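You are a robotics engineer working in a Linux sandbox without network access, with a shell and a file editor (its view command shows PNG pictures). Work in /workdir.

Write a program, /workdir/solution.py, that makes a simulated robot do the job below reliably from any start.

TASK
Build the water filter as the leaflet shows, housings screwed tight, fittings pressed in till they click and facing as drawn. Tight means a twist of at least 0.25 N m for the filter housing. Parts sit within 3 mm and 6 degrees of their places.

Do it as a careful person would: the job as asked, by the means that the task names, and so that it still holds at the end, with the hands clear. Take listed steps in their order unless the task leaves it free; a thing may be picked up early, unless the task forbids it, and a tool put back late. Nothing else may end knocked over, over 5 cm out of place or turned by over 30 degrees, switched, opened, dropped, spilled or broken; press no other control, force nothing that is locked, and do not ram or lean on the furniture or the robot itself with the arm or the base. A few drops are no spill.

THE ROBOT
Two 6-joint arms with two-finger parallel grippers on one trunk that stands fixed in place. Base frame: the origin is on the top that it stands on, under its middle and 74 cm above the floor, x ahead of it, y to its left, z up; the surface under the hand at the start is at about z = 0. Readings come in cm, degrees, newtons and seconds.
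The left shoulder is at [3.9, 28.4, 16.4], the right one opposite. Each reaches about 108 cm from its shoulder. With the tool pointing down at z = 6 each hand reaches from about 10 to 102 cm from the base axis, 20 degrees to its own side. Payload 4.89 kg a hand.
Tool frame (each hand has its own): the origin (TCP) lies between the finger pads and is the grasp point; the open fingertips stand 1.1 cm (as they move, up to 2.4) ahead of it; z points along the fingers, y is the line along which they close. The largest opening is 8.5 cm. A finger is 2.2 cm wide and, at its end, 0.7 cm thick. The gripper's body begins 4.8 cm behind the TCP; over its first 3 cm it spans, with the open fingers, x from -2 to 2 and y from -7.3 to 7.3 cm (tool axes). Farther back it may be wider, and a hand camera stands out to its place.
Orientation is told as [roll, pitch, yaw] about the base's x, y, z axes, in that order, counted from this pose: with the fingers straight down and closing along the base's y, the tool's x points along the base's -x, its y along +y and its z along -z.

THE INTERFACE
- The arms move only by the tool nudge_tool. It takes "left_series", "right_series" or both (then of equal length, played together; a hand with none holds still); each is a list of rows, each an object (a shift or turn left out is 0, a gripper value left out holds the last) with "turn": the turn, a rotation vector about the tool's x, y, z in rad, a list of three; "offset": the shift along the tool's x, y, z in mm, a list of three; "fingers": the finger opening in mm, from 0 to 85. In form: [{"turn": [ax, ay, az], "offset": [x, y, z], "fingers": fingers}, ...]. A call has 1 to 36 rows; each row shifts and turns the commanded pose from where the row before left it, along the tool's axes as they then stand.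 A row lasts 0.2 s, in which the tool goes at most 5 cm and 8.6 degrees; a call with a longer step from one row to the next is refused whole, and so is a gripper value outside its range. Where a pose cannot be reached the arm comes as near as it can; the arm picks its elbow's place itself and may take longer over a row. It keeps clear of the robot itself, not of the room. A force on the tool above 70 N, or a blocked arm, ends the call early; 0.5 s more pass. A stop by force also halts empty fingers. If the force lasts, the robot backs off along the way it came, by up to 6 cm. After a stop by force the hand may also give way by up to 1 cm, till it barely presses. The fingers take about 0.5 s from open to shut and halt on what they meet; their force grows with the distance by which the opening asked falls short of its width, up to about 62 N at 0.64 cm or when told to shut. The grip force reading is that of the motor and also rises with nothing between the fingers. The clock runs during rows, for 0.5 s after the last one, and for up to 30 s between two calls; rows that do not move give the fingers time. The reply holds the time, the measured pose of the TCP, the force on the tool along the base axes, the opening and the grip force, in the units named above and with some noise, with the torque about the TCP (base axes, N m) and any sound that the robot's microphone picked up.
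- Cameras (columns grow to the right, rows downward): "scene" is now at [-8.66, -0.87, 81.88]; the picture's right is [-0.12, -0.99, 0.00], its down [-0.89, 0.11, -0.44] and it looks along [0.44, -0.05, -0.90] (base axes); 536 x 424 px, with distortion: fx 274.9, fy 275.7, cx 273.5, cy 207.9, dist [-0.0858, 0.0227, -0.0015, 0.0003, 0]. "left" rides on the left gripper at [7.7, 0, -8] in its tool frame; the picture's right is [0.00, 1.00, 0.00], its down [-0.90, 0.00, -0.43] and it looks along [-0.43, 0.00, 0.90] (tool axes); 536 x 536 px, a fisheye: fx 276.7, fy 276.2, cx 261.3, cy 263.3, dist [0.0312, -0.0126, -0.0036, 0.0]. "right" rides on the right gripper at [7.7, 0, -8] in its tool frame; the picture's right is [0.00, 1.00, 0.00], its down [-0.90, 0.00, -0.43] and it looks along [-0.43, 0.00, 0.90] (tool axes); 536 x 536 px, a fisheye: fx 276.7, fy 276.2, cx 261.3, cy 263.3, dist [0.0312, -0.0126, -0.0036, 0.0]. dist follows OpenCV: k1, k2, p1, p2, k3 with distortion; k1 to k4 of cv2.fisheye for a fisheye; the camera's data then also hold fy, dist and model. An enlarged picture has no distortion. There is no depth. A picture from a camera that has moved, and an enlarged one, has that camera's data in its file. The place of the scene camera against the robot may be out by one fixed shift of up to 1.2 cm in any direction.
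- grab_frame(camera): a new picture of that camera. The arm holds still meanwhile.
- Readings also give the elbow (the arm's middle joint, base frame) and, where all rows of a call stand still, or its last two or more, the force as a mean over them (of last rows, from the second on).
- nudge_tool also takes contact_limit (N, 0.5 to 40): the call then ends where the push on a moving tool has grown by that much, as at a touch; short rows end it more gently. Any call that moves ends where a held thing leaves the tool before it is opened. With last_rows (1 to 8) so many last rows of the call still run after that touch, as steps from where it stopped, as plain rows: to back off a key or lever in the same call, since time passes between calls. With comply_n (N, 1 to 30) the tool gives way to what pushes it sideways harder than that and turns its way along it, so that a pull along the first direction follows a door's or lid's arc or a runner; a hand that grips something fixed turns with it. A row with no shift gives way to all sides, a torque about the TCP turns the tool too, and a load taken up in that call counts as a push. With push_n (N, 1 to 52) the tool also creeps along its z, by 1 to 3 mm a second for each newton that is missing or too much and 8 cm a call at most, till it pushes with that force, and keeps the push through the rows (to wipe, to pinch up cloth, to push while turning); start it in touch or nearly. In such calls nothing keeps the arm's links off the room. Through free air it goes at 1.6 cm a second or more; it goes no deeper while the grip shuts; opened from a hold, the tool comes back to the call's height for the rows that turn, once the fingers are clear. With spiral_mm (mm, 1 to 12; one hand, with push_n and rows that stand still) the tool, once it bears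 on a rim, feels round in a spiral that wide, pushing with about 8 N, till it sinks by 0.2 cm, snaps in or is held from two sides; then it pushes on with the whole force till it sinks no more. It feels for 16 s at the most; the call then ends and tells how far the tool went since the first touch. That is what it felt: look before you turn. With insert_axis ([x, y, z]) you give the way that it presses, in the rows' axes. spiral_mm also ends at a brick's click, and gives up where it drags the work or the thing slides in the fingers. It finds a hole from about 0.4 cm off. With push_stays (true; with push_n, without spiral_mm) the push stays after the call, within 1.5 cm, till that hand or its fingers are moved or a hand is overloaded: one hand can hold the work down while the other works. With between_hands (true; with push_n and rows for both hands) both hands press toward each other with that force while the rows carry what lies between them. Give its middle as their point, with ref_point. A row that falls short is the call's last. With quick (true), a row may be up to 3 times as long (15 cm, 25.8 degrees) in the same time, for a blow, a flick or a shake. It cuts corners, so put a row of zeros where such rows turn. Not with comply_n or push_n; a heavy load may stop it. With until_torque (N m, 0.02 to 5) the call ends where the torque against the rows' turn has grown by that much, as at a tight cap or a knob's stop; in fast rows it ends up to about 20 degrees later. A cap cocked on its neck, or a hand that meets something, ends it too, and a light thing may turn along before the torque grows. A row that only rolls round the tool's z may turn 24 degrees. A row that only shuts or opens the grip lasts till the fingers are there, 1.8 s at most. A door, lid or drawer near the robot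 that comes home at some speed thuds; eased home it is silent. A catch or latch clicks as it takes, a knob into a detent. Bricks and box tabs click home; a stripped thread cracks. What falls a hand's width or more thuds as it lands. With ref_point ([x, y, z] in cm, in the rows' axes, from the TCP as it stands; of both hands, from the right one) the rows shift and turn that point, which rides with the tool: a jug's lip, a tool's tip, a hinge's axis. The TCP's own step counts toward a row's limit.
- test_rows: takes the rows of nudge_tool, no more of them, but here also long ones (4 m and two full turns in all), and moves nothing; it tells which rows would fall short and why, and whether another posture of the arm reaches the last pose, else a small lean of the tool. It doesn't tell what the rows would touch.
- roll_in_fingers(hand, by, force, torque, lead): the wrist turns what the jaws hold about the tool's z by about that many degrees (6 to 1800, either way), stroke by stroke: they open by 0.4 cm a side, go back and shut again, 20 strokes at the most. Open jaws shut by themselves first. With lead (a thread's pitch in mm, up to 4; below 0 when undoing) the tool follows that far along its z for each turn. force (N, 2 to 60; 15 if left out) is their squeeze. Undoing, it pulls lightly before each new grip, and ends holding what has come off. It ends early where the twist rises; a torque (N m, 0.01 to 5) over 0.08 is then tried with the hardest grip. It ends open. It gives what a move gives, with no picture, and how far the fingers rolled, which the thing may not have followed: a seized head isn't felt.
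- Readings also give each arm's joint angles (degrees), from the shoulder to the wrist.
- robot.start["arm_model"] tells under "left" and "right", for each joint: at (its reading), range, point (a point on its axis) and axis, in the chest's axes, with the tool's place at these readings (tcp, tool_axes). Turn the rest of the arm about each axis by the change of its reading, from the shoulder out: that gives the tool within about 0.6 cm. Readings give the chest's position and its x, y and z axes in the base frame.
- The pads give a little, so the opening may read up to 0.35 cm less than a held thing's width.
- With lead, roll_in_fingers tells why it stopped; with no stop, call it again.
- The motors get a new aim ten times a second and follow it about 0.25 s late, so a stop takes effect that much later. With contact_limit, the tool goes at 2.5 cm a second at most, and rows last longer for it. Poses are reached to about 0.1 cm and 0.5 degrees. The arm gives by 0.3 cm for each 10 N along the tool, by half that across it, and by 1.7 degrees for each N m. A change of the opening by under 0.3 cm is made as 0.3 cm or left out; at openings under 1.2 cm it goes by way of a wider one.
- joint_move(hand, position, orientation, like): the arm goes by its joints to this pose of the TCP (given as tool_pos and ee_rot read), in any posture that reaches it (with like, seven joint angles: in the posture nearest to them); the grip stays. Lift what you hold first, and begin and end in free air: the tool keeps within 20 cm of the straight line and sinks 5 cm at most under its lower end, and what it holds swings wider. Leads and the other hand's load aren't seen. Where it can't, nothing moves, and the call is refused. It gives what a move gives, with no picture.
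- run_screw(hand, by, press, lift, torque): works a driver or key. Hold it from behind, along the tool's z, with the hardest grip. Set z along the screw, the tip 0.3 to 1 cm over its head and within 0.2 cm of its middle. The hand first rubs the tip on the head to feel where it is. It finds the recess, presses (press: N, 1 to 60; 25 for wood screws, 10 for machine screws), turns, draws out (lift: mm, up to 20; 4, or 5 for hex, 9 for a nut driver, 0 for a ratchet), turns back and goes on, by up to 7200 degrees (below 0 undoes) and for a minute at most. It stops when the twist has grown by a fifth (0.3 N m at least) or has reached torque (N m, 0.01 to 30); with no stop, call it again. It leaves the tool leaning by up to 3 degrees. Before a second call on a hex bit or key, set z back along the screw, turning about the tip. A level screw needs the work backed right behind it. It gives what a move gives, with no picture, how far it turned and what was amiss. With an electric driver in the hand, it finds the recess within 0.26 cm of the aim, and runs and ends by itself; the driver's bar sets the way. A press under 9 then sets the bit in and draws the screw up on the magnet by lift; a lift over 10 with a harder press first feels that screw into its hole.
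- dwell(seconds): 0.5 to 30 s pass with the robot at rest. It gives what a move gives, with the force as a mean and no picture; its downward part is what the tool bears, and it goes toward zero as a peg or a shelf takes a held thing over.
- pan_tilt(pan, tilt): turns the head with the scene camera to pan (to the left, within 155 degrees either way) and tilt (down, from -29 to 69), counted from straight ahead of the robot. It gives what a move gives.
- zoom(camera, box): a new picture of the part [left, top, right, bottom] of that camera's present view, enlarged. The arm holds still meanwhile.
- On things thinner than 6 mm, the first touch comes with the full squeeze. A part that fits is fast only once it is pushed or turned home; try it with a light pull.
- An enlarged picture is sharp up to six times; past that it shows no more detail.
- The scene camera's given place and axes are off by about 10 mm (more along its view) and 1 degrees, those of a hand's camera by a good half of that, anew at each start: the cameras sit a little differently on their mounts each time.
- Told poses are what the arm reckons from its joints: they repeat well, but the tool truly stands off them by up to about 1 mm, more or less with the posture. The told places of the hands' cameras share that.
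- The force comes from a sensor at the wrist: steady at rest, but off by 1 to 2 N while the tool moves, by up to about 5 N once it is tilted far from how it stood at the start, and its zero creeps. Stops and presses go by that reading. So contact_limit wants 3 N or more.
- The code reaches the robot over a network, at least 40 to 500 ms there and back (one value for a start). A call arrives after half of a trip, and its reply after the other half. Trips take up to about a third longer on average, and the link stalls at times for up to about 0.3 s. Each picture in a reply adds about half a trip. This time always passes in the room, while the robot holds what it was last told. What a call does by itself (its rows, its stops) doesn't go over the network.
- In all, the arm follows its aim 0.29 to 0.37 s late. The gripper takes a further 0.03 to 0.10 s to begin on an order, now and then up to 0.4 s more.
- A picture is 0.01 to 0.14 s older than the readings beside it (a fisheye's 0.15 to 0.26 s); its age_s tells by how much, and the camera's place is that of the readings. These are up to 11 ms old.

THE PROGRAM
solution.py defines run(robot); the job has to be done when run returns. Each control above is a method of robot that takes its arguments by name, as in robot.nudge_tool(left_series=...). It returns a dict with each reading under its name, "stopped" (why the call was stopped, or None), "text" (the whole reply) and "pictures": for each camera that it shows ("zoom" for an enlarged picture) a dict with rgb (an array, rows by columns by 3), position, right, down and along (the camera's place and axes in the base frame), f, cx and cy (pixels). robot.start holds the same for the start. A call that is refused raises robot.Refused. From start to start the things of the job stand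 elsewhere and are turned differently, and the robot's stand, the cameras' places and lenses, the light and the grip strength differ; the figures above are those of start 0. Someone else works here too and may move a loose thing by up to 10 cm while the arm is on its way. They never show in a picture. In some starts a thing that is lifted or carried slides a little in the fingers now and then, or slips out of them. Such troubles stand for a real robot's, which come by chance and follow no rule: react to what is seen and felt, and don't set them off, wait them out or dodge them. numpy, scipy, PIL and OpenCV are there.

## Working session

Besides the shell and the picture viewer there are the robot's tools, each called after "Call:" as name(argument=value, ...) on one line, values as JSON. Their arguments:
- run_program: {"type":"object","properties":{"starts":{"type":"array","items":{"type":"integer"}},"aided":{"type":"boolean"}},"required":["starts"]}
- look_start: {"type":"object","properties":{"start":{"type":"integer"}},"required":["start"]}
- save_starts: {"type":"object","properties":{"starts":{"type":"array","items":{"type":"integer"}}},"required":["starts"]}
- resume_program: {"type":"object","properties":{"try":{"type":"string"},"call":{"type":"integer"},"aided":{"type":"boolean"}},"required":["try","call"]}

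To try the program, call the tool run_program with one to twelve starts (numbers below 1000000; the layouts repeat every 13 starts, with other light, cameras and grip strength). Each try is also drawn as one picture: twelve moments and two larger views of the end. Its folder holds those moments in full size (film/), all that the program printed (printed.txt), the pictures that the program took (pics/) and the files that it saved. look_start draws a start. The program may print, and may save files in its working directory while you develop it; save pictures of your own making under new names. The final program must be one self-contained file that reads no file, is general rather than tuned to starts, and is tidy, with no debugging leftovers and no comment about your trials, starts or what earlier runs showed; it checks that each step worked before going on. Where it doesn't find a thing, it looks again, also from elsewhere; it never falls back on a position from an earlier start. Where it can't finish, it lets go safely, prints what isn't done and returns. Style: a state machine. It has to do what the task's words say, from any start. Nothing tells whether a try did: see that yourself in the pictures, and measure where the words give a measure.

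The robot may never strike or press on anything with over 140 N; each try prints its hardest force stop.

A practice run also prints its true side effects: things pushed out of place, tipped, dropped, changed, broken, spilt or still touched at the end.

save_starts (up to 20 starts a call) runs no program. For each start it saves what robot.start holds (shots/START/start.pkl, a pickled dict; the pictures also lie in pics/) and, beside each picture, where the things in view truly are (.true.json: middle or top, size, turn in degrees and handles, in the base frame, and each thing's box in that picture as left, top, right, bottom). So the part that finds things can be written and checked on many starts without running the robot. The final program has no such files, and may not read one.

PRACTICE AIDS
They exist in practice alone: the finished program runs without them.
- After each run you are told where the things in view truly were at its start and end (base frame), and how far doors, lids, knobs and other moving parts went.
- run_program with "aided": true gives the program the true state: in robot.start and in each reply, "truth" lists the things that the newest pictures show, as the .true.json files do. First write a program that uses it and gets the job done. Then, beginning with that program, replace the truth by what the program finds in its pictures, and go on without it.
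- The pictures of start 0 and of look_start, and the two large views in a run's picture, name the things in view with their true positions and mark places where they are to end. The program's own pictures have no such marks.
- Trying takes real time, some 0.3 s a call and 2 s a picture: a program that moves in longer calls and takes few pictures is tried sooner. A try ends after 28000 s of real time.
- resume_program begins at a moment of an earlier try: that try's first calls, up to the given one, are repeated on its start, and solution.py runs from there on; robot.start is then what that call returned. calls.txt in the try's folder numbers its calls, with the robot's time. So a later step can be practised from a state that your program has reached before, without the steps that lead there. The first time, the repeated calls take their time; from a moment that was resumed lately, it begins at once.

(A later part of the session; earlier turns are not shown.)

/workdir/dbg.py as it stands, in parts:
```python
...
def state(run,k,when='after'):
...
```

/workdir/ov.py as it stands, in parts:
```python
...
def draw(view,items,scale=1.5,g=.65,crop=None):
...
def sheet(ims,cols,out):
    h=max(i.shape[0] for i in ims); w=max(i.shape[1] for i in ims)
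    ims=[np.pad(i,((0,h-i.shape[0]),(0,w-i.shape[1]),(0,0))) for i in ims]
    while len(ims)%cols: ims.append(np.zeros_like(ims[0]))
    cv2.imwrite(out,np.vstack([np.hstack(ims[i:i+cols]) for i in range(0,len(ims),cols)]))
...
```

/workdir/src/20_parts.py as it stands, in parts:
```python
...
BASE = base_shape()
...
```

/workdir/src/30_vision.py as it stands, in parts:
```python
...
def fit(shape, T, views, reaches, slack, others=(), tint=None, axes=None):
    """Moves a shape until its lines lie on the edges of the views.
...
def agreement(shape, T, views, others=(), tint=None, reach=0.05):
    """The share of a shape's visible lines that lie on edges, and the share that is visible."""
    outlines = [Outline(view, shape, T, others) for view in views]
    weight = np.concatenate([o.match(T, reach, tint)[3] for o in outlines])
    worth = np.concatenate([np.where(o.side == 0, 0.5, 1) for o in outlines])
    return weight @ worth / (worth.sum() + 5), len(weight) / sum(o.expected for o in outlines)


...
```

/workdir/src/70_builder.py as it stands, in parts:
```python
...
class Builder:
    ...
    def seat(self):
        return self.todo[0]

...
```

View /workdir/runs/030_start53/film.png

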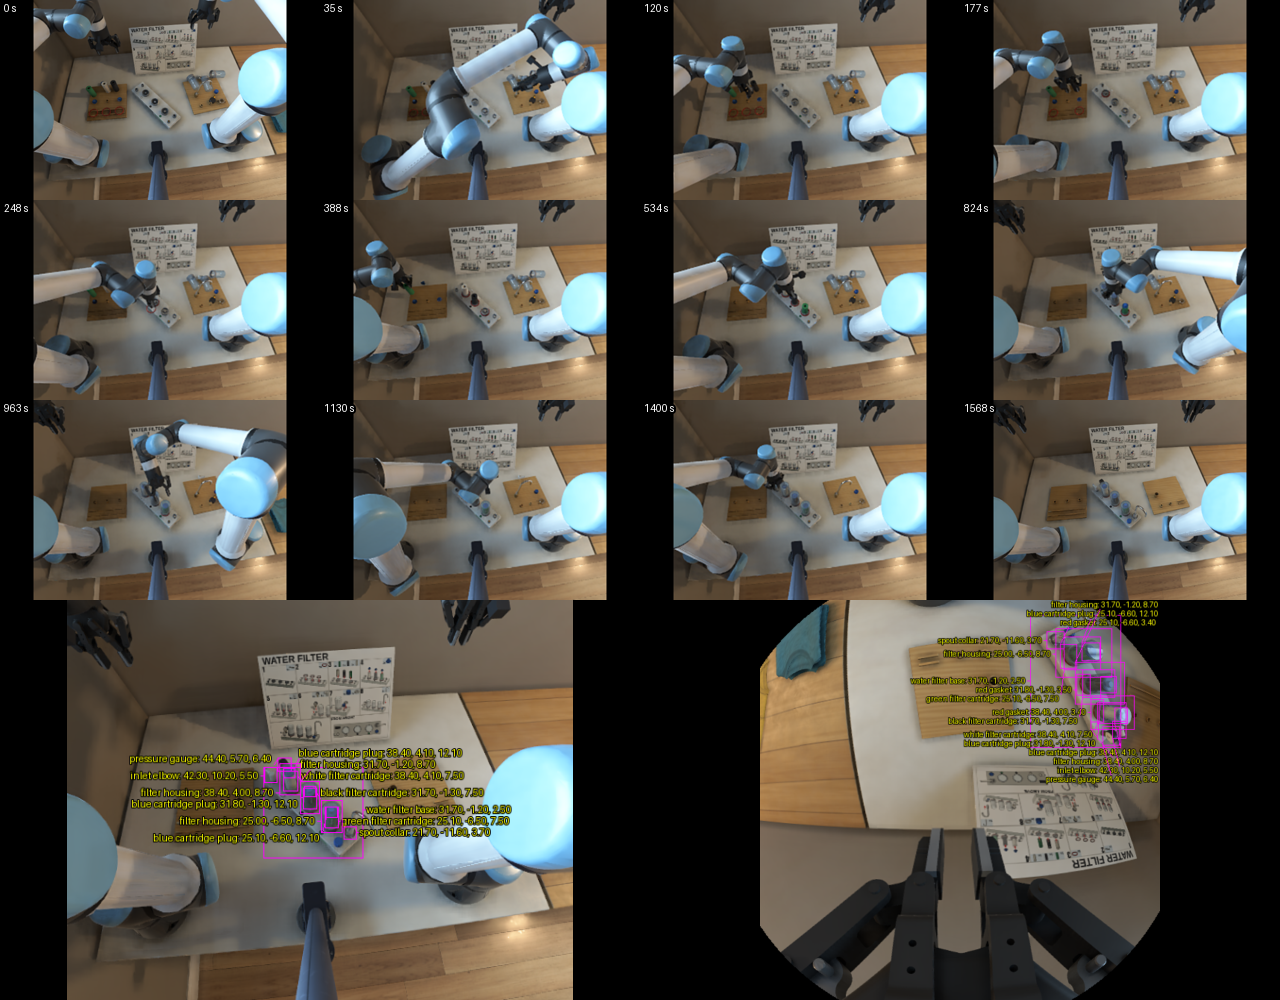

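```bash
cd /workdir && cat dbg.py; grep -n -A42 '^\[4\]' runs/030_start60/log.txt | cut -c1-220 | head -60; grep -A40 '^\[8\] hook' runs/030_start60/detail.txt | grep nudge | cut -c1-230 | head -24
```

```text
# offline: rebuild views and world of a state of a run
from ov import *
import types
def load(run):
    if not os.path.isdir(run): run=sorted(glob.glob('runs/*%s'%run))[-1]
    st=pickle.load(open(run+'/start.pkl','rb')); S=pickle.load(open(run+'/states.pkl','rb')); return run,st,S
def state(run,k,when='after'):
    run,st,S=load(run); b=Builder(types.SimpleNamespace(start=st,Refused=KeyError)); w=b.world; snap=S[k][when]; seats=b.todo; b.todo=seats[len(seats)-snap['todo']:]
    w.base,w.leaflet,w.boards=snap['base'],snap['leaflet'],snap['boards']
    if w.boards: w.set_room()
    for name,T,score,seat,turned in snap['things']:
        t=Thing(KINDS[name],T,score); t.seat=None if seat is None else seats[seat]; t.turned=turned; w.things.append(t)
    b.thing=None if snap['thing'] is None else w.things[snap['thing']]
    H={h.side:h for h in b.hands}; b.hand=H[snap['hand']]; V=[]
    for h in b.hands: h.camera.fix,h.camera.white=S[k]['after']['cams'][h.side]
    for p in S[k]['pics']:
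        b.link.readings=p['readings']; f=run+'/my/%04d.jpg'%p['n']
        cam=H[p['cam']].camera if p['cam'] in H else Camera('scene',st['pictures']['scene'])
        v=View(cam,dict(p['pic'],rgb=cv2.imread(f)[...,::-1].copy()),b.hands[0].pieces()+b.hands[1].pieces()); v.n=p['n']; v.truth=p['readings'].get('truth')
        if p['cam'] in H: v.tool=H[p['cam']].T; v.w=H[p['cam']].width
        V.append(v)
    for h in b.hands: h.aim=h.T
    return b,V
if __name__=='__main__':
    ims=[]
    for a in sys.argv[2:]:
        b,V=state(sys.argv[1],int(a))
        for v in V:
            im=draw(v,[] if os.environ.get('RAW') else [t.body+((0,0,255) if t is b.thing else (0,255,255),) for t in b.world.things]+[(BASE,b.world.base,(0,255,0))],float(os.environ.get('S',.9)))
            cv2.putText(im,'[%s] #%d'%(a,v.n),(3,16),0,.5,(255,255,0),1); ims.append(im)
    sheet(ims,min(len(ims),int(os.environ.get('C',3))),'v/a.png')
29:[4] locate #51 t85 real429 gasket at the white dot
30-      detect ['gasket'] any=(False,)
31-          gasket 0.86 [30.65 30.15  1.8 ] t0.0 y-0 | true [30.6, 30.1, 2.1] t0 y-88.0 err [ 0.05  0.05 -0.05] 
32-[5] pick #59 t127 real453 gasket at the white dot
33-      first_move gasket n5 1.95 left w0.72 gcost0.00 lean0 open2.3 -> gasket at the white dot lean0 
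34-      fit in pick moved [-0.    0.05  0.  ] [-0. -0.  0.] agree 0.83 vis 0.77 0.83 | true [30.6, 30.1, 2.1] t0 y-88.0 err [ 0.05  0.1  -0.05]
35-      measure_grip 0.80 d[-0.03  0.04  0.04] r[ 0.1 -2.6  0.1] w0.68 at [30.66 30.3   4.88] t2.7 y-0 | true [30.6, 30.2, 5.2] t0 y-87.0 err [ 0.05  0.1  -0.07] 
36-[6] bring #69 t144 real466 gasket at the white dot
37-      first_move gasket n2 1.21 left w0.72 gcost0.00 lean5 open0.7 -> gasket at the white dot lean3 
38-      measure_grip 0.80 d[-0.04  0.04  0.04] r[ 0.1 -1.2  0.1] w0.68 at [23.18  2.41  6.5 ] t1.5 y4 | true [23.1, 2.3, 6.8] t3 y-83.0 err [ 0.09  0.11 -0.05] 
39-      follow_base True 0.73 [31.29  5.4   0.  ] t0.0 y21 | true [31.3, 5.3] y19.0 
40-[7] align #74 t152 real476 gasket at the white dot
41-      measure_grip 0.81 d[-0.04  0.05  0.03] r[ 0.1 -1.   0.1] w0.68 at [23.39  2.39  5.5 ] t0.1 y6 | true [23.3, 2.3, 5.8] t1 y-81.0 err [ 0.09  0.09 -0.05] 
42-      fit in align moved [0.01 0.12 0.04] [-0.   0.   0.1] agree 0.56 vis 0.30 
43-[8] hook #80 t160 real483 gasket at the white dot
44-[9] release #83 t166 real488 gasket at the white dot
45-      release at [23.34  2.47  4.84] t4.9 y6 height 1.64 
46-[10] inspect #85 t169 real490 gasket at the white dot
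47-      follow_base True 0.86 [31.36  5.5   0.  ] t0.0 y20 | true [31.3, 5.3] y19.0 
48-      seen 0.83 [23.35  2.61  4.4 ] t14.3 y19 off [-0.01 -0.02  1.2 ] | true [23.3, 2.4, 4.7] t20 y-81.0 err [ 0.04  0.15 -0.06]
49-[11] press #89 t172 real497 gasket at the white dot
50-      fit in press moved [-0.03  0.03  0.01] [-0.  -0.1  0. ] agree 0.83 vis 0.79 
51-      press pressed False 
52-[12] inspect #97 t186 real506 gasket at the white dot
53-      follow_base True 0.86 [31.35  5.46  0.  ] t0.0 y20 | true [31.3, 5.3] y19.0 
54-      seen 0.78 [23.34  2.56  4.49] t14.2 y19 off [-0.01 -0.03  1.29] | true [23.3, 2.4, 4.7] t20 y-81.0 err [0.02 0.1  0.03]
55-[13] press #101 t190 real511 gasket at the white dot
56-      fit in press moved [-0.02  0.06  0.01] [-0.  -0.1  0. ] agree 0.84 vis 0.80 
57-      press pressed False 
58-[14] inspect #109 t203 real521 gasket at the white dot
59-      follow_base True 0.88 [31.31  5.52  0.  ] t0.0 y20 | true [31.3, 5.4] y19.0 
60-      seen 0.82 [23.28  2.63  4.45] t16.9 y18 off [-0.02 -0.05  1.25] | true [23.2, 2.4, 4.7] t22 y-82.0 err [ 0.07  0.16 -0.01]
61-[15] press #113 t207 real527 gasket at the white dot
62-      fit in press moved [0.02 0.06 0.02] [-0.  -0.1  0. ] agree 0.84 vis 0.78 
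63-      press pressed True 
64-[16] inspect #121 t221 real537 gasket at the white dot
65-      follow_base True 0.87 [31.3   5.52  0.  ] t0.0 y20 | true [31.3, 5.4] y19.0 
66-      seen 0.68 [23.31  2.5   4.59] t20.9 y19 off [ 0.02 -0.17  1.39] | true [23.3, 2.3, 4.7] t29 y-85.0 err [0.02 0.12 0.12]
67-[17] press #125 t225 real541 gasket at the white dot
68-      fit in press moved [-0.02  0.03  0.02] [-0.  -0.1 -0. ] agree 0.84 vis 0.84 
69-      press pressed True 
70-[18] inspect #133 t238 real551 gasket at the white dot
71-      follow_base True 0.88 [31.31  5.52  0.  ] t0.0 y20 | true [31.3, 5.4] y19.0 
   #81 nudge l n2  f -> [23.17, 4.44, 8.23] [5.1, 1.0, 6.4] w0.68 g50 F[-0.2, 0.2, -0.1] M[-0.04, -0.02, 0.0]  
   #82 nudge l n12 {'contact_limit': 4} f -> [23.19, 4.43, 7.61] [5.1, 0.9, 6.4] w0.68 g50 F[0.4, 0.1, 1.0] M[-0.03, 0.0, 0.02] stopped in row 9 (left hand): the force on the tool changed by as much as was asked; the commanded pos
   #83 nudge l n3  f -> [23.13, 4.5, 7.62] [5.0, 0.8, 5.9] w0.68 g50 F[2.4, -0.5, 1.2] M[0.03, -0.1, 0.02]  
   #84 nudge l n1  f13.799999999999999 -> [23.13, 4.5, 7.62] [5.0, 0.8, 5.9] w1.40 g0 F[-0.2, -0.2, 0.5] M[0.0, -0.03, 0.01]  
   #85 nudge l n4  f -> [23.17, 4.27, 10.67] [5.0, 0.8, 5.9] w1.40 g0 F[0.3, 0.1, -0.2] M[-0.02, 0.02, 0.0]  
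   #88 nudge l n5  f -> [29.3, 2.36, 19.0] [0.0, 12.3, 0.1] w1.40 g0 F[0.2, 0.0, 0.0] M[-0.03, 0.03, 0.0]  
   #90 nudge l n1  f48.0 -> [29.29, 2.36, 18.99] [0.0, 12.3, 0.1] w4.80 g0 F[-0.1, 0.0, -0.4] M[-0.03, 0.0, 0.0]  
   #92 nudge l n1  f -> [27.34, 2.47, 15.46] [0.5, 8.0, 1.9] w4.80 g0 F[0.4, 0.5, 0.2] M[-0.08, 0.06, 0.03]  
   #93 nudge l n4 {'contact_limit': 12} f -> [23.34, 2.65, 8.31] [0.2, -0.2, 4.9] w4.80 g0 F[0.3, 0.9, 0.3] M[-0.12, 0.04, 0.02]  
   #95 nudge l n2  f -> [23.36, 2.67, 8.0] [0.2, -0.1, 4.9] w4.80 g0 F[0.2, 0.2, 0.1] M[-0.03, 0.04, 0.02]  
   #96 nudge l n7 {'contact_limit': 35} f -> [23.36, 2.63, 6.3] [-1.3, -0.6, 4.5] w4.60 g38 F[0.5, 2.0, 1.2] M[-0.55, -0.03, -0.42] stopped in row 7 (left hand): the force on the tool changed by as much as was asked; the commanded
   #97 nudge l n3  f -> [23.37, 2.66, 9.6] [1.3, 0.4, 4.8] w4.84 g0 F[0.1, 0.3, -0.2] M[-0.05, 0.0, 0.0]  
   #100 nudge l n12  f -> [27.47, 6.76, 19.01] [0.0, 12.0, 45.3] w4.84 g0 F[0.0, 1.1, -0.8] M[-0.18, 0.02, 0.02]  
   #102 nudge l n1  f48.0 -> [27.47, 6.76, 19.01] [0.0, 12.0, 45.2] w4.84 g0 F[0.0, 1.4, -1.0] M[-0.22, 0.02, 0.03]  
   #104 nudge l n5  f -> [25.46, 4.63, 13.61] [-1.9, 5.5, 24.6] w4.84 g0 F[0.8, 0.2, 0.3] M[-0.03, 0.1, 0.01]  
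   #105 nudge l n6 {'contact_limit': 12} f -> [23.39, 2.61, 8.38] [0.1, 0.0, 4.6] w4.84 g0 F[0.3, 0.3, 0.7] M[-0.04, 0.04, 0.01]  
   #107 nudge l n2  f -> [23.3, 2.59, 8.09] [0.1, 0.0, 4.7] w4.84 g0 F[0.5, 0.3, 0.2] M[-0.06, 0.07, 0.01]  
   #108 nudge l n7 {'contact_limit': 35} f -> [23.3, 2.51, 6.11] [-1.0, -0.3, 4.6] w5.80 g1 F[0.3, 0.3, 0.3] M[-0.07, 0.03, 0.02] stopped in row 7 (left hand): the force on the tool changed by as much as was asked; the commanded p
   #109 nudge l n3  f -> [23.31, 2.65, 9.73] [1.0, 0.1, 4.6] w4.76 g0 F[0.7, -0.1, -0.4] M[0.01, 0.09, -0.01] stopped in row 3 (left hand): the held thing left the tool; the commanded pose is now the measured one 
```

```bash
cd /workdir && RAW=1 S=.7 C=3 python3 dbg.py 030_start60 7 10 11 16 && for d in runs/030_start* runs/028_start*; do echo $d; grep -B3 -A2 'press pressed' $d/log.txt | grep -E 'seen|pressed' | head -8 | cut -c1-130; done | head -70
```

```text
runs/030_start53
      seen 0.89 [38.41  4.43  4.75] t4.9 y-142 off [-0.06  0.1   1.55] | true [38.4, 4.2, 5.0] t6 y-96.0 err [ 0.01  0.21 -0.  ]
      press pressed True 
      seen 0.90 [31.71 -0.79  4.8 ] t5.6 y-142 off [-0.06  0.11  1.6 ] | true [31.7, -1.0, 5.0] t6 y-97.0 err [0.01 0.19 0.05]
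      press pressed True 
      seen 0.90 [25.21 -6.19  4.82] t3.9 y-142 off [0.06 0.03 1.62] | true [25.1, -6.3, 5.0] t5 y-96.0 err [0.09 0.1  0.07]
      press pressed True 
runs/030_start57
      seen 0.88 [40.2  -2.93  4.65] t11.5 y-161 off [0.03 0.   1.45] | true [40.2, -2.9, 4.8] t12 y-77.0 err [-0.01 -0.08  0.1 ]
      press pressed True 
      seen 0.91 [32.23 -5.74  4.68] t5.4 y-160 off [0.02 0.06 1.48] | true [32.2, -5.8, 4.8] t6 y-82.0 err [0.04 0.04 0.13]
      press pressed True 
      seen 0.88 [24.28 -8.81  4.8 ] t6.1 y-160 off [ 0.05 -0.    1.59] | true [24.2, -8.7, 5.0] t7 y-77.0 err [ 0.06 -0.13  0.05]
      press pressed True 
runs/030_start58
      seen 0.86 [33.22 -9.07  4.76] t6.1 y161 off [-0.01 -0.02  1.56] | true [33.3, -9.0, 4.9] t8 y-74.0 err [-0.08 -0.1   0.11]
      press pressed True 
      seen 0.86 [25.18 -6.19  4.66] t5.9 y161 off [-0.03  0.08  1.46] | true [25.2, -6.2, 4.9] t6 y-93.0 err [-0.03 -0.02  0.01]
      press pressed True 
      seen 0.88 [17.26 -3.39  4.75] t5.3 y161 off [-0.02  0.1   1.55] | true [17.2, -3.4, 5.0] t5 y-93.0 err [ 0.06 -0.01 -0.  ]
      press pressed True 
runs/030_start59
      seen 0.89 [34.27 -0.02  4.65] t7.0 y-179 off [-0.01 -0.13  1.46] | true [34.2, 0.0, 4.9] t7 y-89.0 err [0.08 0.01 0.  ]
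      press pressed True 
      seen 0.92 [25.76  0.01  4.72] t7.1 y-179 off [-0.01  0.08  1.53] | true [25.7, 0.0, 4.9] t8 y-89.0 err [ 0.07 -0.02  0.07]
      press pressed True 
      seen 0.90 [17.33 -0.18  4.68] t5.5 y-179 off [0.04 0.06 1.49] | true [17.2, -0.2, 5.0] t7 y-87.0 err [ 0.11  0.   -0.07]
      press pressed True 
runs/030_start60
      seen 0.83 [23.35  2.61  4.4 ] t14.3 y19 off [-0.01 -0.02  1.2 ] | true [23.3, 2.4, 4.7] t20 y-81.0 err [ 0.04  0.15 -0.06]
      press pressed False 
      seen 0.78 [23.34  2.56  4.49] t14.2 y19 off [-0.01 -0.03  1.29] | true [23.3, 2.4, 4.7] t20 y-81.0 err [0.02 0.1  0.03]
      press pressed False 
      seen 0.82 [23.28  2.63  4.45] t16.9 y18 off [-0.02 -0.05  1.25] | true [23.2, 2.4, 4.7] t22 y-82.0 err [ 0.07  0.16 -0.01]
      press pressed True 
      seen 0.68 [23.31  2.5   4.59] t20.9 y19 off [ 0.02 -0.17  1.39] | true [23.3, 2.3, 4.7] t29 y-85.0 err [0.02 0.12 0.12]
      press pressed True 
runs/030_start61
      seen 0.90 [19.48  2.61  4.75] t5.1 y-38 off [0.03 0.01 1.55] | true [19.6, 2.6, 4.9] t6 y-86.0 err [-0.12 -0.02  0.09]
      press pressed True 
      seen 0.90 [26.09 -2.64  4.79] t6.7 y-39 off [-0.1   0.    1.59] | true [26.1, -2.6, 4.9] t7 y-83.0 err [ 0.02 -0.03  0.13]
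      press pressed True 
      seen 0.88 [32.91 -7.83  4.7 ] t5.0 y-38 off [0.05 0.09 1.51] | true [32.9, -7.9, 5.0] t5 y-85.0 err [-0.01  0.06 -0.05]
      press pressed True 
runs/030_start62
      seen 0.87 [23.99  1.19  4.9 ] t6.4 y-20 off [-0.03 -0.11  1.7 ] | true [24.0, 1.2, 5.0] t6 y-97.0 err [-0.01  0.01  0.14]
      press pressed True 
      seen 0.86 [32.08 -1.64  4.89] t5.6 y-20 off [ 0.02 -0.    1.7 ] | true [32.0, -1.7, 4.9] t7 y-107.0 err [0.05 0.05 0.24]
      press pressed True 
      seen 0.87 [40.1  -4.5   4.92] t4.4 y-20 off [0.08 0.02 1.72] | true [40.1, -4.5, 5.0] t5 y-94.0 err [-0.01 -0.01  0.17]
      press pressed True 
runs/028_start0
runs/028_start2
runs/028_start3
runs/028_start4
```

View /workdir/v/a.png

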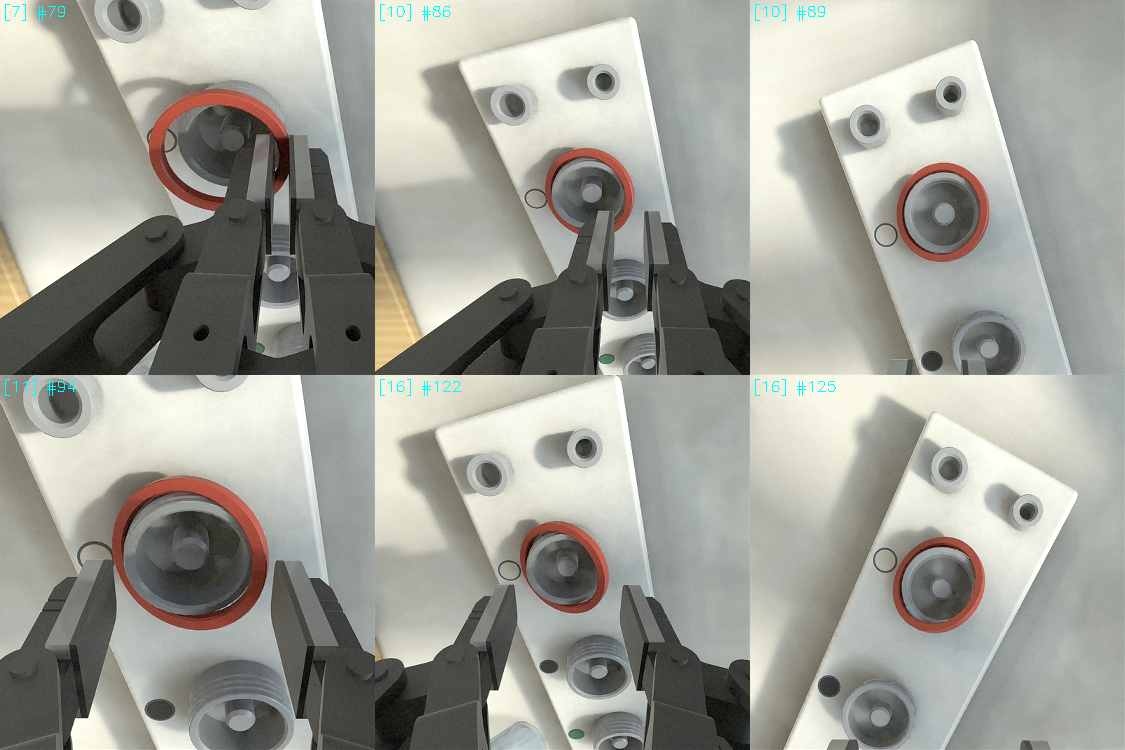

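```bash
cd /workdir && cat ov.py && cat > t30.py <<'E'
from dbg import *
run=sys.argv[1]; k=int(sys.argv[2]); kk=int(sys.argv[3])
b0,V0=state(run,k-1); b,V=state(run,k); b2,_=state(run,kk); good=b2.world.base
print('before',b0.world.base[:2,3], 'good',good[:2,3]); 
prev=state(run,k-1,'before')[0].world.base
yaw=lambda T:np.degrees(np.arctan2(T[1,0],T[0,0]))
print('prev',prev[:2,3],yaw(prev),'bring',yaw(b0.world.base),'good',yaw(good))
ims=[]
for v,bb in ((V0[-1],b0),(V[0],b)):
    others=[t.body for t in bb.world.things]
    for name,T in (('used',b0.world.base),('good',good)):
        F=fit(BASE,T,[v],[0.15,0.08,0.05,0.03],(0.3,0.3,0.15,0.3,0.3,1),others)
        print(name,(F@b.seat.T)[:3,3].round(2),'agree',np.round(agreement(BASE,F,[v],others),2), np.round(agreement(BASE,F,[v],others,reach=.08),2))
        ims.append(draw(v,[(BASE,F,(0,255,0))],1.0))
sheet(ims,2,'v/a.png')
E
python3 t30.py 030_start60 7 10
```

```text
# offline helpers: load the program's modules, draw overlays
import glob,pickle,time,json,os,sys
for _f in sorted(glob.glob('/workdir/src/*.py')): exec(compile(open(_f).read(),_f,'exec'))
def draw(view,items,scale=1.5,g=.65,crop=None):
    im=view.rgb[...,::-1]; im=(255*np.clip(im/np.percentile(im,99.7),0,1)**g).astype(np.uint8)
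    o=np.zeros(2)
    if crop is not None:
        u=view.project(np.array(crop[0],float)); h=crop[1]/2*view.f/np.linalg.norm(view.eye-crop[0]); scale=crop[2]/2/h; o=u-h
        im=cv2.warpAffine(im,np.array([[scale,0,-o[0]*scale],[0,scale,-o[1]*scale]]),(crop[2],crop[2]),flags=cv2.INTER_CUBIC)
    else:
        im=cv2.warpAffine(im,np.array([[scale,0,0],[0,scale,0.]]),(int(im.shape[1]*scale),int(im.shape[0]*scale)),flags=cv2.INTER_CUBIC)
    for it in items:
        ol=Outline(view,it[0],it[1])
        for u,s in zip(view.project(carry(it[1],ol.points)),ol.side):
            cv2.circle(im,tuple(np.round((u-o)*scale*8).astype(int)),8,(it[2] if len(it)>2 else (0,0,255) if s else (0,255,255)),-1,cv2.LINE_AA,3)
    return im
def sheet(ims,cols,out):
    h=max(i.shape[0] for i in ims); w=max(i.shape[1] for i in ims)
    ims=[np.pad(i,((0,h-i.shape[0]),(0,w-i.shape[1]),(0,0))) for i in ims]
    while len(ims)%cols: ims.append(np.zeros_like(ims[0]))
    cv2.imwrite(out,np.vstack([np.hstack(ims[i:i+cols]) for i in range(0,len(ims),cols)]))
def show(T): return '%s tilt %.1f yaw %.1f'%(T[:3,3].round(2),angle(T[:3,2],Z),np.degrees(np.arctan2(T[1,0],T[0,0])))
np.set_printoptions(suppress=True,precision=3,linewidth=170)
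before [31.295  5.405] good [31.362  5.496]
prev [31.208  5.276] 19.307695100124167 bring 20.960249249916853 good 19.694025073893577
used [23.34  2.37  3.22] agree [0.72 0.3 ] [0.72 0.3 ]
good [23.33  2.68  3.2 ] agree [0.74 0.31] [0.74 0.31]
used [23.38  2.47  3.25] agree [0.56 0.3 ] [0.67 0.3 ]
good [23.37  2.66  3.2 ] agree [0.8 0.3] [0.84 0.3 ]
```

View /workdir/v/a.png

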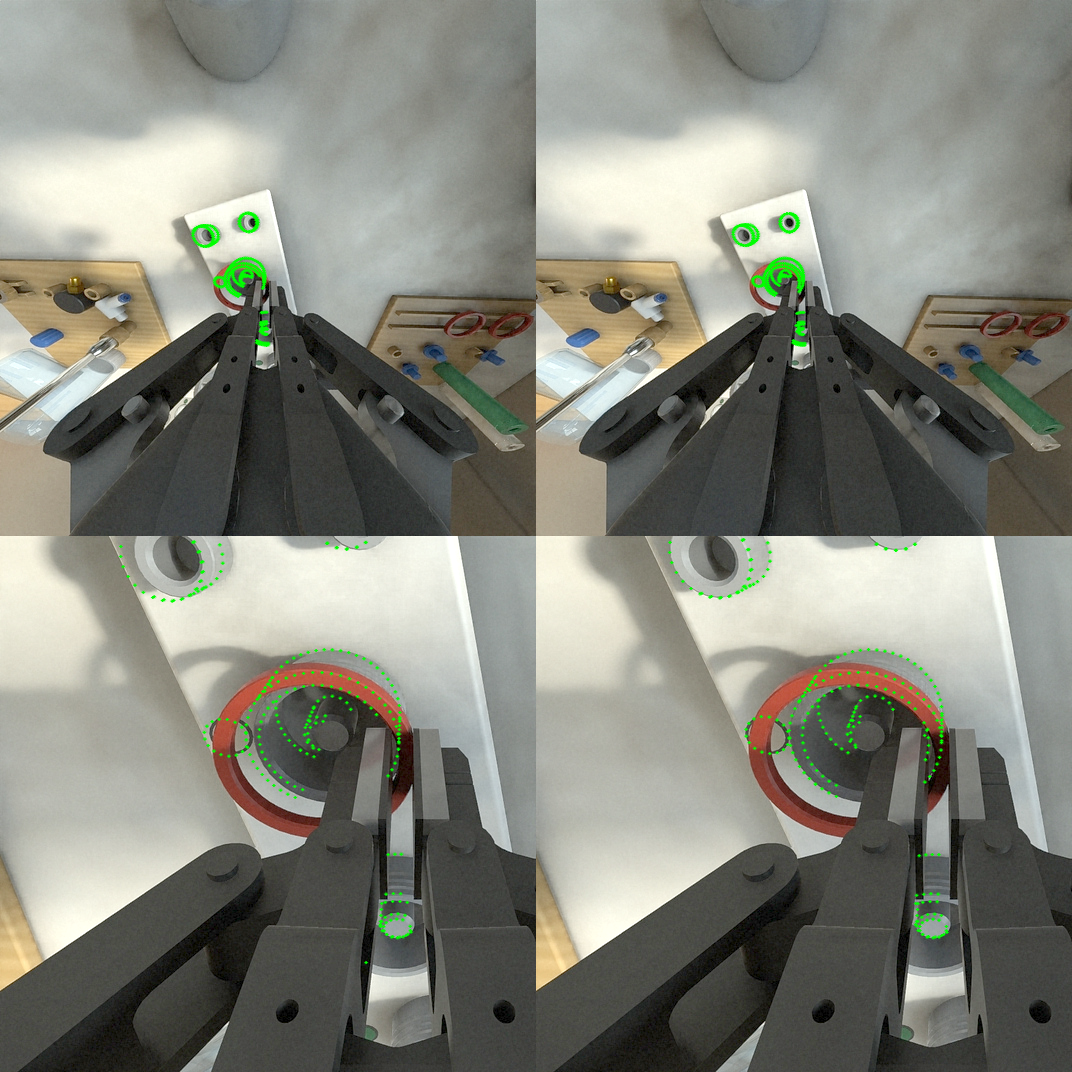

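```bash
cd /workdir && grep -A22 '^\[125\]' runs/030_start59/log.txt | cut -c1-200; sed -n 1,16p runs/030_start59/log.txt | cut -c1-220; S=.75 C=3 python3 dbg.py 030_start59 126 127 | head
```

```text
[125] pick #590 t995 real1391 housing at the green dot
      first_move housing n10 2.46 right w5.30 gcost0.00 lean40 open6.9 -> housing at the green dot lean52 
      fit in pick moved [0.16 0.11 0.  ] [ 0.1 -0.1 -0.2] agree 0.75 vis 1.00 0.75 | true [48.4, -43.5, 3.7] t89 y1.0 err [-0.02  0.14  0.04]
      measure_grip 0.68 d[-0.04  0.   -0.1 ] r[-0.1 -0.1  0.4] w5.44 at [ 52.99 -41.51   7.  ] t89.2 y-66 | true [48.4, -43.3, 6.9] t90 y108.0 err [-0.08  0.02  0.17] 
[126] bring #602 t1016 real1407 housing at the green dot
      first_move housing n2 1.92 right w5.30 gcost0.00 lean141 open5.3 -> housing at the green dot lean52 
      measure_grip 0.73 d[-0.05  0.02 -0.05] r[-0.1 -0.9  0.4] w5.44 at [17.18 -0.15 15.32] t0.9 y1 | true [17.1, -0.3, 20.3] t1 y18.0 err [0.01 0.11 0.02] 
      follow_base False 0.00 [25.55 -0.02 -0.01] t0.0 y-179 | true [25.6, -0.1] y-179.0 
      follow_base True 0.70 [25.4  -0.03 -0.01] t0.0 y-179 | true [25.6, -0.1] y-179.0 
[127] bring #612 t1030 real1424 housing at the green dot
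      first_move housing n2 1.94 right w5.30 gcost0.00 lean128 open5.3 -> housing at the green dot lean53 
      measure_grip 0.71 d[-0.03  0.02 -0.03] r[-0.1 -0.3  0.4] w5.44 at [16.88 -0.19 15.12] t0.6 y1 | true [16.9, -0.3, 20.1] t1 y17.0 err [0.04 0.09 0.02] 
      follow_base False 0.00 [25.4  -0.03 -0.01] t0.0 y-179 | true [25.6, -0.1] y-179.0 
      follow_base True 0.71 [25.4  -0.03 -0.01] t0.0 y-179 | true [25.6, -0.1] y-179.0 
[128] bring #622 t1044 real1441 housing at the green dot
      first_move housing n2 1.92 right w5.30 gcost0.00 lean126 open5.3 -> housing at the green dot lean52 
      measure_grip 0.67 d[ 0.01  0.02 -0.02] r[-0.1  0.1  0.4] w5.44 at [16.85 -0.12 15.22] t0.3 y16 | true [16.9, -0.2, 20.1] t1 y32.0 err [-0.02  0.08  0.12] 
      follow_base False 0.25 [25.4  -0.03 -0.01] t0.0 y-179 | true [25.6, -0.1] y-179.0 
      follow_base True 0.78 [25.4  -0.15 -0.01] t0.0 y-180 | true [25.6, -0.1] y-179.0 
[129] bring #632 t1056 real1457 housing at the green dot
      first_move housing n2 1.90 right w5.30 gcost0.00 lean125 open5.3 -> housing at the green dot lean52 
      measure_grip 0.69 d[0.03 0.02 0.05] r[-0.1  0.3  0.5] w5.44 at [16.9  -0.18 15.17] t0.3 y15 | true [17.0, -0.3, 20.1] t1 y31.0 err [-0.08  0.1   0.07] 
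      follow_base False 0.19 [25.4  -0.15 -0.01] t0.0 y-180 | true [25.6, -0.1] y-179.0 
[0] overview #0 t0 real0 gasket at the white dot
      base [28.57  0.85  0.  ] t0.0 y3 | true [25.7, -0.1] y-179.0
[1] survey #5 t0 real9 gasket at the white dot
      calibrate left q0.59 base [26.09 -0.2   0.  ] t0.0 y-178 | true [25.7, -0.1] y-179.0 fix [ 0.69 -0.52 -0.62] [-0.98  0.73 -0.71] (2.2s)
  !!! TROUBLE the left camera could not be calibrated
[2] recover #21 t26 real31 gasket at the white dot
[3] overview #21 t26 real31 gasket at the white dot
      base [28.77  1.28  0.  ] t0.0 y4 | true [25.7, -0.1] y-179.0
[4] survey #27 t31 real40 gasket at the white dot
      calibrate left q0.82 base [25.8  -0.03 -0.  ] t0.0 y-179 | true [25.7, -0.1] y-179.0 fix [ 0.76  0.24 -1.97] [-0.37  0.36  0.51] (2.1s)
      calibrate right q0.83 base [25.58  0.07 -0.01] t0.0 y-178 | true [25.7, -0.1] y-179.0 fix [ 0.49  0.12 -0.3 ] [ 0.06 -0.72 -0.16] (2.1s)
      detect all any=()
          black cartridge 0.93 [45.55 23.08  1.  ] t0.0 y0 | true [45.5, 23.0, 5.3] t0 y46.0 err [ 0.05  0.08 -0.05]
          white cartridge 0.93 [43.94 16.61  1.  ] t0.0 y-1 | true [43.9, 16.6, 5.3] t0 y-32.0 err [ 0.04  0.01 -0.05]
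          green cartridge 0.92 [46.94 29.57  1.  ] t0.0 y0 | true [46.9, 29.5, 5.3] t0 y-104.0 err [ 0.04  0.07 -0.05]
          plug 0.89 [38.76 30.38  1.  ] t0.0 y0 | true [38.7, 30.3, 2.2] t0 y-80.0 err [ 0.06  0.08 -0.05]
```

View /workdir/v/a.png

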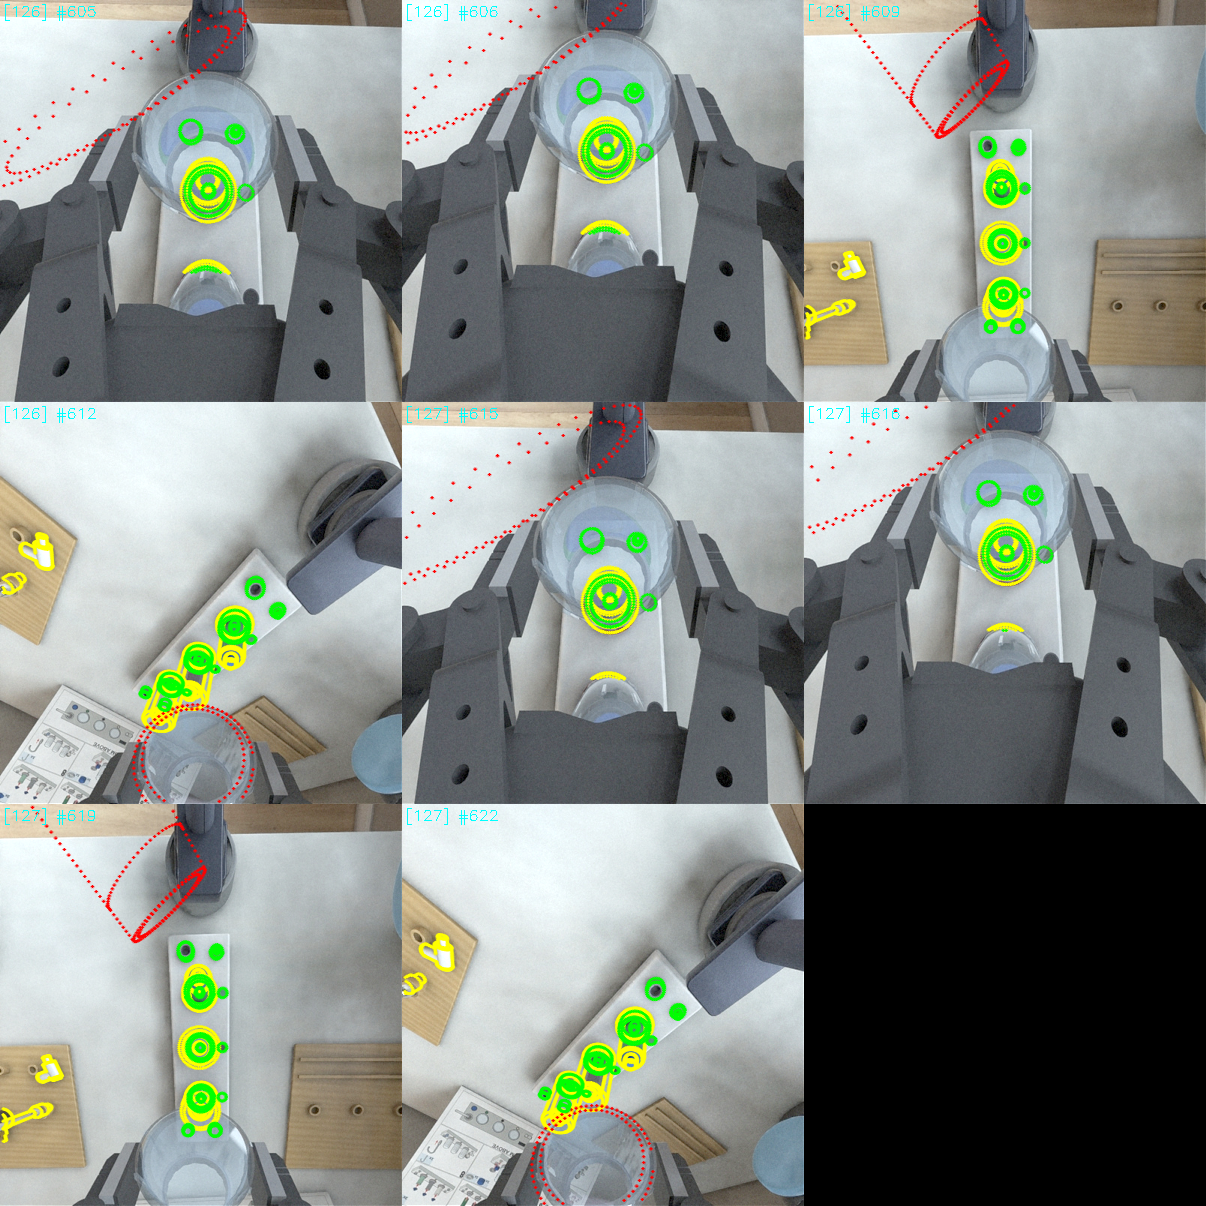

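```bash
cd /workdir && grep -A24 '^\[189\]' runs/030_start57/log.txt | cut -c1-200; grep -A14 '^\[192\] insert' runs/030_start57/detail.txt | grep nudge | cut -c1-250; echo; grep -A24 '^\[210\]' runs/030_start58/log.txt | cut -c1-200; grep -A14 '^\[213\] insert' runs/030_start58/detail.txt | grep nudge | cut -c1-250; echo;  grep -A14 '^\[209\] insert' runs/030_start53/detail.txt | grep nudge | cut -c1-250;  grep -A14 '^\[200\] insert' runs/030_start62/detail.txt | grep nudge | cut -c1-250
```

```text
[189] pick #831 t1619 real2071 spout
      first_move spout n2 1.23 right w1.00 gcost0.00 lean0 open2.6 -> spout lean0 
      fit in pick moved [ 0.13  0.   -0.  ] [0.  0.1 0.2] agree 0.67 vis 0.86 0.67 
      measure_grip 0.62 d[ 0.07  0.02 -0.06] r[0.  0.4 0.1] w0.99 at [ 37.89 -28.34   3.93] t0.2 y-93  
[190] bring #841 t1638 real2084 spout
      first_move spout n2 1.05 right w1.00 gcost0.00 lean0 open1.0 -> spout lean0 
      measure_grip 0.76 d[-0.04 -0.04 -0.02] r[ 0.  -0.2  0.1] w0.99 at [ 19.29 -12.92  15.01] t0.5 y-159  
      follow_base True 0.57 [32.2  -6.13  0.  ] t0.0 y-159 | true [32.2, -5.9] y-160.0 
[191] align #846 t1652 real2099 spout
      measure_grip 0.73 d[ 0.   -0.04 -0.04] r[0.  0.1 0. ] w0.99 at [ 19.52 -13.14   4.96] t0.2 y-159  
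      fit in align moved [-0.04  0.02  0.  ] [-0.   0.  -0.1] agree 0.44 vis 0.11 
[192] insert #850 t1662 real2106 spout
[193] push #851 t1665 real2110 spout
[194] release #853 t1671 real2128 spout
      release at [ 19.82 -12.83   2.51] t0.5 y-159 height -0.50 
[195] inspect #855 t1676 real2137 spout
      follow_base True 0.64 [32.62 -6.    0.  ] t0.0 y-159 | true [32.2, -5.9] y-160.0 
      seen 0.41 [ 20.01 -13.03   3.  ] t0.0 y-159 off [ 0.01 -0.02 -0.  ] 
[196] pick #859 t1680 real2141 spout
      first_move spout n2 1.06 right w1.00 gcost0.00 lean0 open2.6 -> spout lean0 
      fit in pick moved [ 0.07  0.12 -0.  ] [ 0.  -0.   0.2] agree 0.23 vis 0.91 0.23 
  !!! TROUBLE the part is no longer where it was
[197] recover #863 t1686 real2145 spout
[198] inspect #866 t1692 real2148 spout
      follow_base True 0.64 [32.6 -5.7  0. ] t0.0 y-158 | true [32.2, -5.9] y-160.0 
   #851 nudge r n13 {'contact_limit': 5} f -> [19.11, -13.26, 18.69] [0.0, -0.2, -159.1] w0.99 g36 F[-0.7, 0.5, 0.7] M[-0.09, -0.14, 0.03] stopped in row 9 (right hand): the force on the tool changed by as much as was asked; the commanded pose now li
   #852 nudge r n13 {'contact_limit': 25} f -> [19.1, -13.21, 18.69] [0.0, -0.2, -159.1] w0.99 g36 F[-1.0, 0.4, 1.7] M[-0.12, -0.18, 0.02] stopped in row 7 (right hand): the force on the tool changed by as much as was asked; the commanded pose now li
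   #853 nudge r n13 {'contact_limit': 40} f -> [19.23, -13.13, 17.31] [-0.1, 0.4, -159.1] w0.99 g36 F[-2.1, 0.5, 28.7] M[-0.14, -0.26, 0.02]  
   #854 nudge r n1  f16.9 -> [19.23, -13.14, 17.3] [0.0, 0.4, -159.1] w1.68 g0 F[-0.9, 0.4, 0.5] M[-0.05, -0.13, 0.02]  
   #855 nudge r n7  f -> [19.04, -13.32, 21.3] [0.2, -0.3, -159.1] w1.68 g0 F[-1.3, 0.1, 0.0] M[0.0, -0.19, 0.01]  
   #858 nudge r n11  f -> [5.95, -18.26, 32.39] [13.9, 24.0, -129.3] w1.68 g0 F[-1.2, 0.5, -0.7] M[-0.07, -0.17, -0.05]  

[210] pick #989 t1967 real2468 spout
      first_move spout n2 1.20 right w1.00 gcost0.00 lean0 open2.6 -> spout lean0 
      fit in pick moved [-0.1  -0.01 -0.  ] [ 0.  -0.1 -0.9] agree 0.76 vis 0.88 0.76 | true [31.4, -31.5, 9.6] t1 y-95.0 err [ 0.02 -0.06 -0.49]
      measure_grip 0.73 d[-0.03  0.02 -0.04] r[ 0.   0.3 -0.2] w0.99 at [ 31.71 -28.79   3.85] t0.4 y-96 | true [31.4, -31.5, 12.9] t1 y-96.0 err [ 0.01 -0.08 -0.57] 
[211] bring #998 t1983 real2479 spout
      first_move spout n2 1.08 right w1.00 gcost0.00 lean0 open1.0 -> spout lean0 
      measure_grip 0.73 d[ 0.06 -0.07 -0.05] r[-0.   0.5 -0.3] w0.99 at [10.91 -3.62 15.14] t0.4 y161  
      follow_base True 0.84 [25.14 -6.22 -0.  ] t0.0 y161 | true [25.0, -6.2] y161.0 
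[212] align #1003 t1994 real2493 spout
      measure_grip 0.71 d[ 0.02 -0.04 -0.03] r[ 0.1  0.2 -0.3] w0.99 at [10.88 -3.53  5.01] t0.2 y161  
      fit in align moved [-0.04  0.02  0.  ] [ 0.  0. -0.] agree 0.73 vis 0.11 
[213] insert #1007 t2004 real2502 spout
[214] push #1008 t2006 real2506 spout
[215] release #1010 t2012 real2526 spout
      release at [11.05 -3.37  2.76] t0.4 y161 height -0.24 
[216] inspect #1012 t2017 real2537 spout
      follow_base True 0.68 [25.13 -6.28 -0.  ] t0.0 y161 | true [25.0, -6.2] y161.0 
      seen 0.48 [10.96 -3.46  3.  ] t0.0 y159 off [-0.02 -0.06 -0.  ] 
[217] pick #1016 t2021 real2542 spout
      first_move spout n2 1.04 right w1.00 gcost0.00 lean0 open2.6 -> spout lean0 
      fit in pick moved [-0.07 -0.08  0.  ] [ 0.3 -0.1  0.5] agree 0.63 vis 0.92 0.63 
  !!! TROUBLE the fingers did not shut on the part as planned
[218] recover #1023 t2034 real2551 spout
[219] inspect #1026 t2039 real2554 spout
      follow_base True 0.71 [25.1  -6.25 -0.  ] t0.0 y161 | true [25.0, -6.2] y161.0 
   #1008 nudge r n13 {'contact_limit': 5} f -> [10.51, -3.17, 18.89] [0.3, -0.2, 160.6] w0.99 g34 F[0.1, -0.3, -0.2] M[0.01, -0.02, 0.03] stopped in row 7 (right hand): the force on the tool changed by as much as was asked; the commanded pose now lie
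   #1009 nudge r n13 {'contact_limit': 25} f -> [10.5, -3.14, 18.88] [0.3, -0.2, 160.9] w0.99 g33 F[0.3, 0.0, -0.1] M[0.0, 0.05, 0.03] stopped in row 7 (right hand): the force on the tool changed by as much as was asked; the commanded pose now lies o
   #1010 nudge r n13 {'contact_limit': 40} f -> [10.51, -3.11, 17.58] [0.4, 0.1, 160.8] w0.99 g33 F[-2.1, -3.3, 28.5] M[-0.38, 0.06, -0.01]  
   #1011 nudge r n1  f16.9 -> [10.5, -3.12, 17.57] [0.4, 0.1, 160.8] w1.67 g0 F[0.6, -0.2, -0.4] M[0.0, 0.06, 0.03]  
   #1012 nudge r n7  f -> [10.51, -3.23, 21.44] [0.2, -0.5, 160.8] w1.67 g0 F[0.3, 0.0, -1.3] M[0.0, 0.03, 0.01]  
   #1015 nudge r n12  f -> [-3.72, -13.04, 29.33] [-33.5, 24.6, 165.8] w1.67 g0 F[1.1, -0.2, -2.2] M[0.14, -0.05, 0.16]  

   #944 nudge r n13 {'contact_limit': 5} f -> [21.34, -12.1, 18.7] [0.0, 0.3, 38.5] w0.99 g35 F[0.9, 0.0, -0.9] M[-0.01, 0.09, -0.02] stopped in row 9 (right hand): the force on the tool changed by as much as was asked; the commanded pose now lies on
   #945 nudge r n13 {'contact_limit': 25} f -> [21.3, -12.0, 17.62] [0.0, 0.2, 38.5] w0.99 g35 F[-1.9, 0.0, -0.3] M[0.05, 0.16, -0.02] stopped in row 12 (right hand): the force on the tool changed by as much as was asked; the commanded pose now lies 
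   #946 nudge r n1  f16.9 -> [21.41, -12.11, 17.71] [0.0, 0.2, 38.5] w1.67 g0 F[1.0, -0.2, -0.3] M[0.03, 0.14, -0.01]  
   #947 nudge r n7  f -> [21.4, -12.14, 22.76] [0.0, 0.2, 38.5] w1.67 g0 F[1.4, -0.1, -0.1] M[0.03, 0.16, -0.02]  
   #949 nudge r n13  f -> [47.82, -36.09, 46.03] [-0.1, 0.0, -0.2] w1.67 g0 F[1.4, 0.3, -0.2] M[-0.04, 0.19, 0.0]  
   #935 nudge r n13 {'contact_limit': 5} f -> [46.9, -4.73, 17.94] [0.0, 0.3, -19.5] w1.01 g33 F[-1.2, 0.4, 0.5] M[-0.15, -0.03, 0.02] stopped in row 13 (right hand): the force on the tool changed by as much as was asked; the commanded pose now lies 
   #936 nudge r n13 {'contact_limit': 25} f -> [46.78, -4.72, 17.71] [0.1, 0.2, -19.5] w1.01 g33 F[-3.3, 0.5, 0.9] M[-0.13, -0.06, -0.01] stopped in row 9 (right hand): the force on the tool changed by as much as was asked; the commanded pose now lie
   #937 nudge r n1  f17.1 -> [46.89, -4.74, 17.71] [0.1, 0.2, -19.5] w1.67 g0 F[-0.9, 0.6, -0.6] M[-0.06, -0.12, 0.01]  
   #938 nudge r n7  f -> [46.89, -4.74, 22.73] [0.1, 0.2, -19.5] w1.67 g0 F[-1.2, 0.6, -1.0] M[-0.09, -0.16, 0.0]  
   #940 nudge r n12  f -> [47.99, -35.99, 46.01] [0.1, -0.3, 0.1] w1.67 g0 F[-0.7, 1.3, -1.3] M[-0.19, -0.07, 0.0]  
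```

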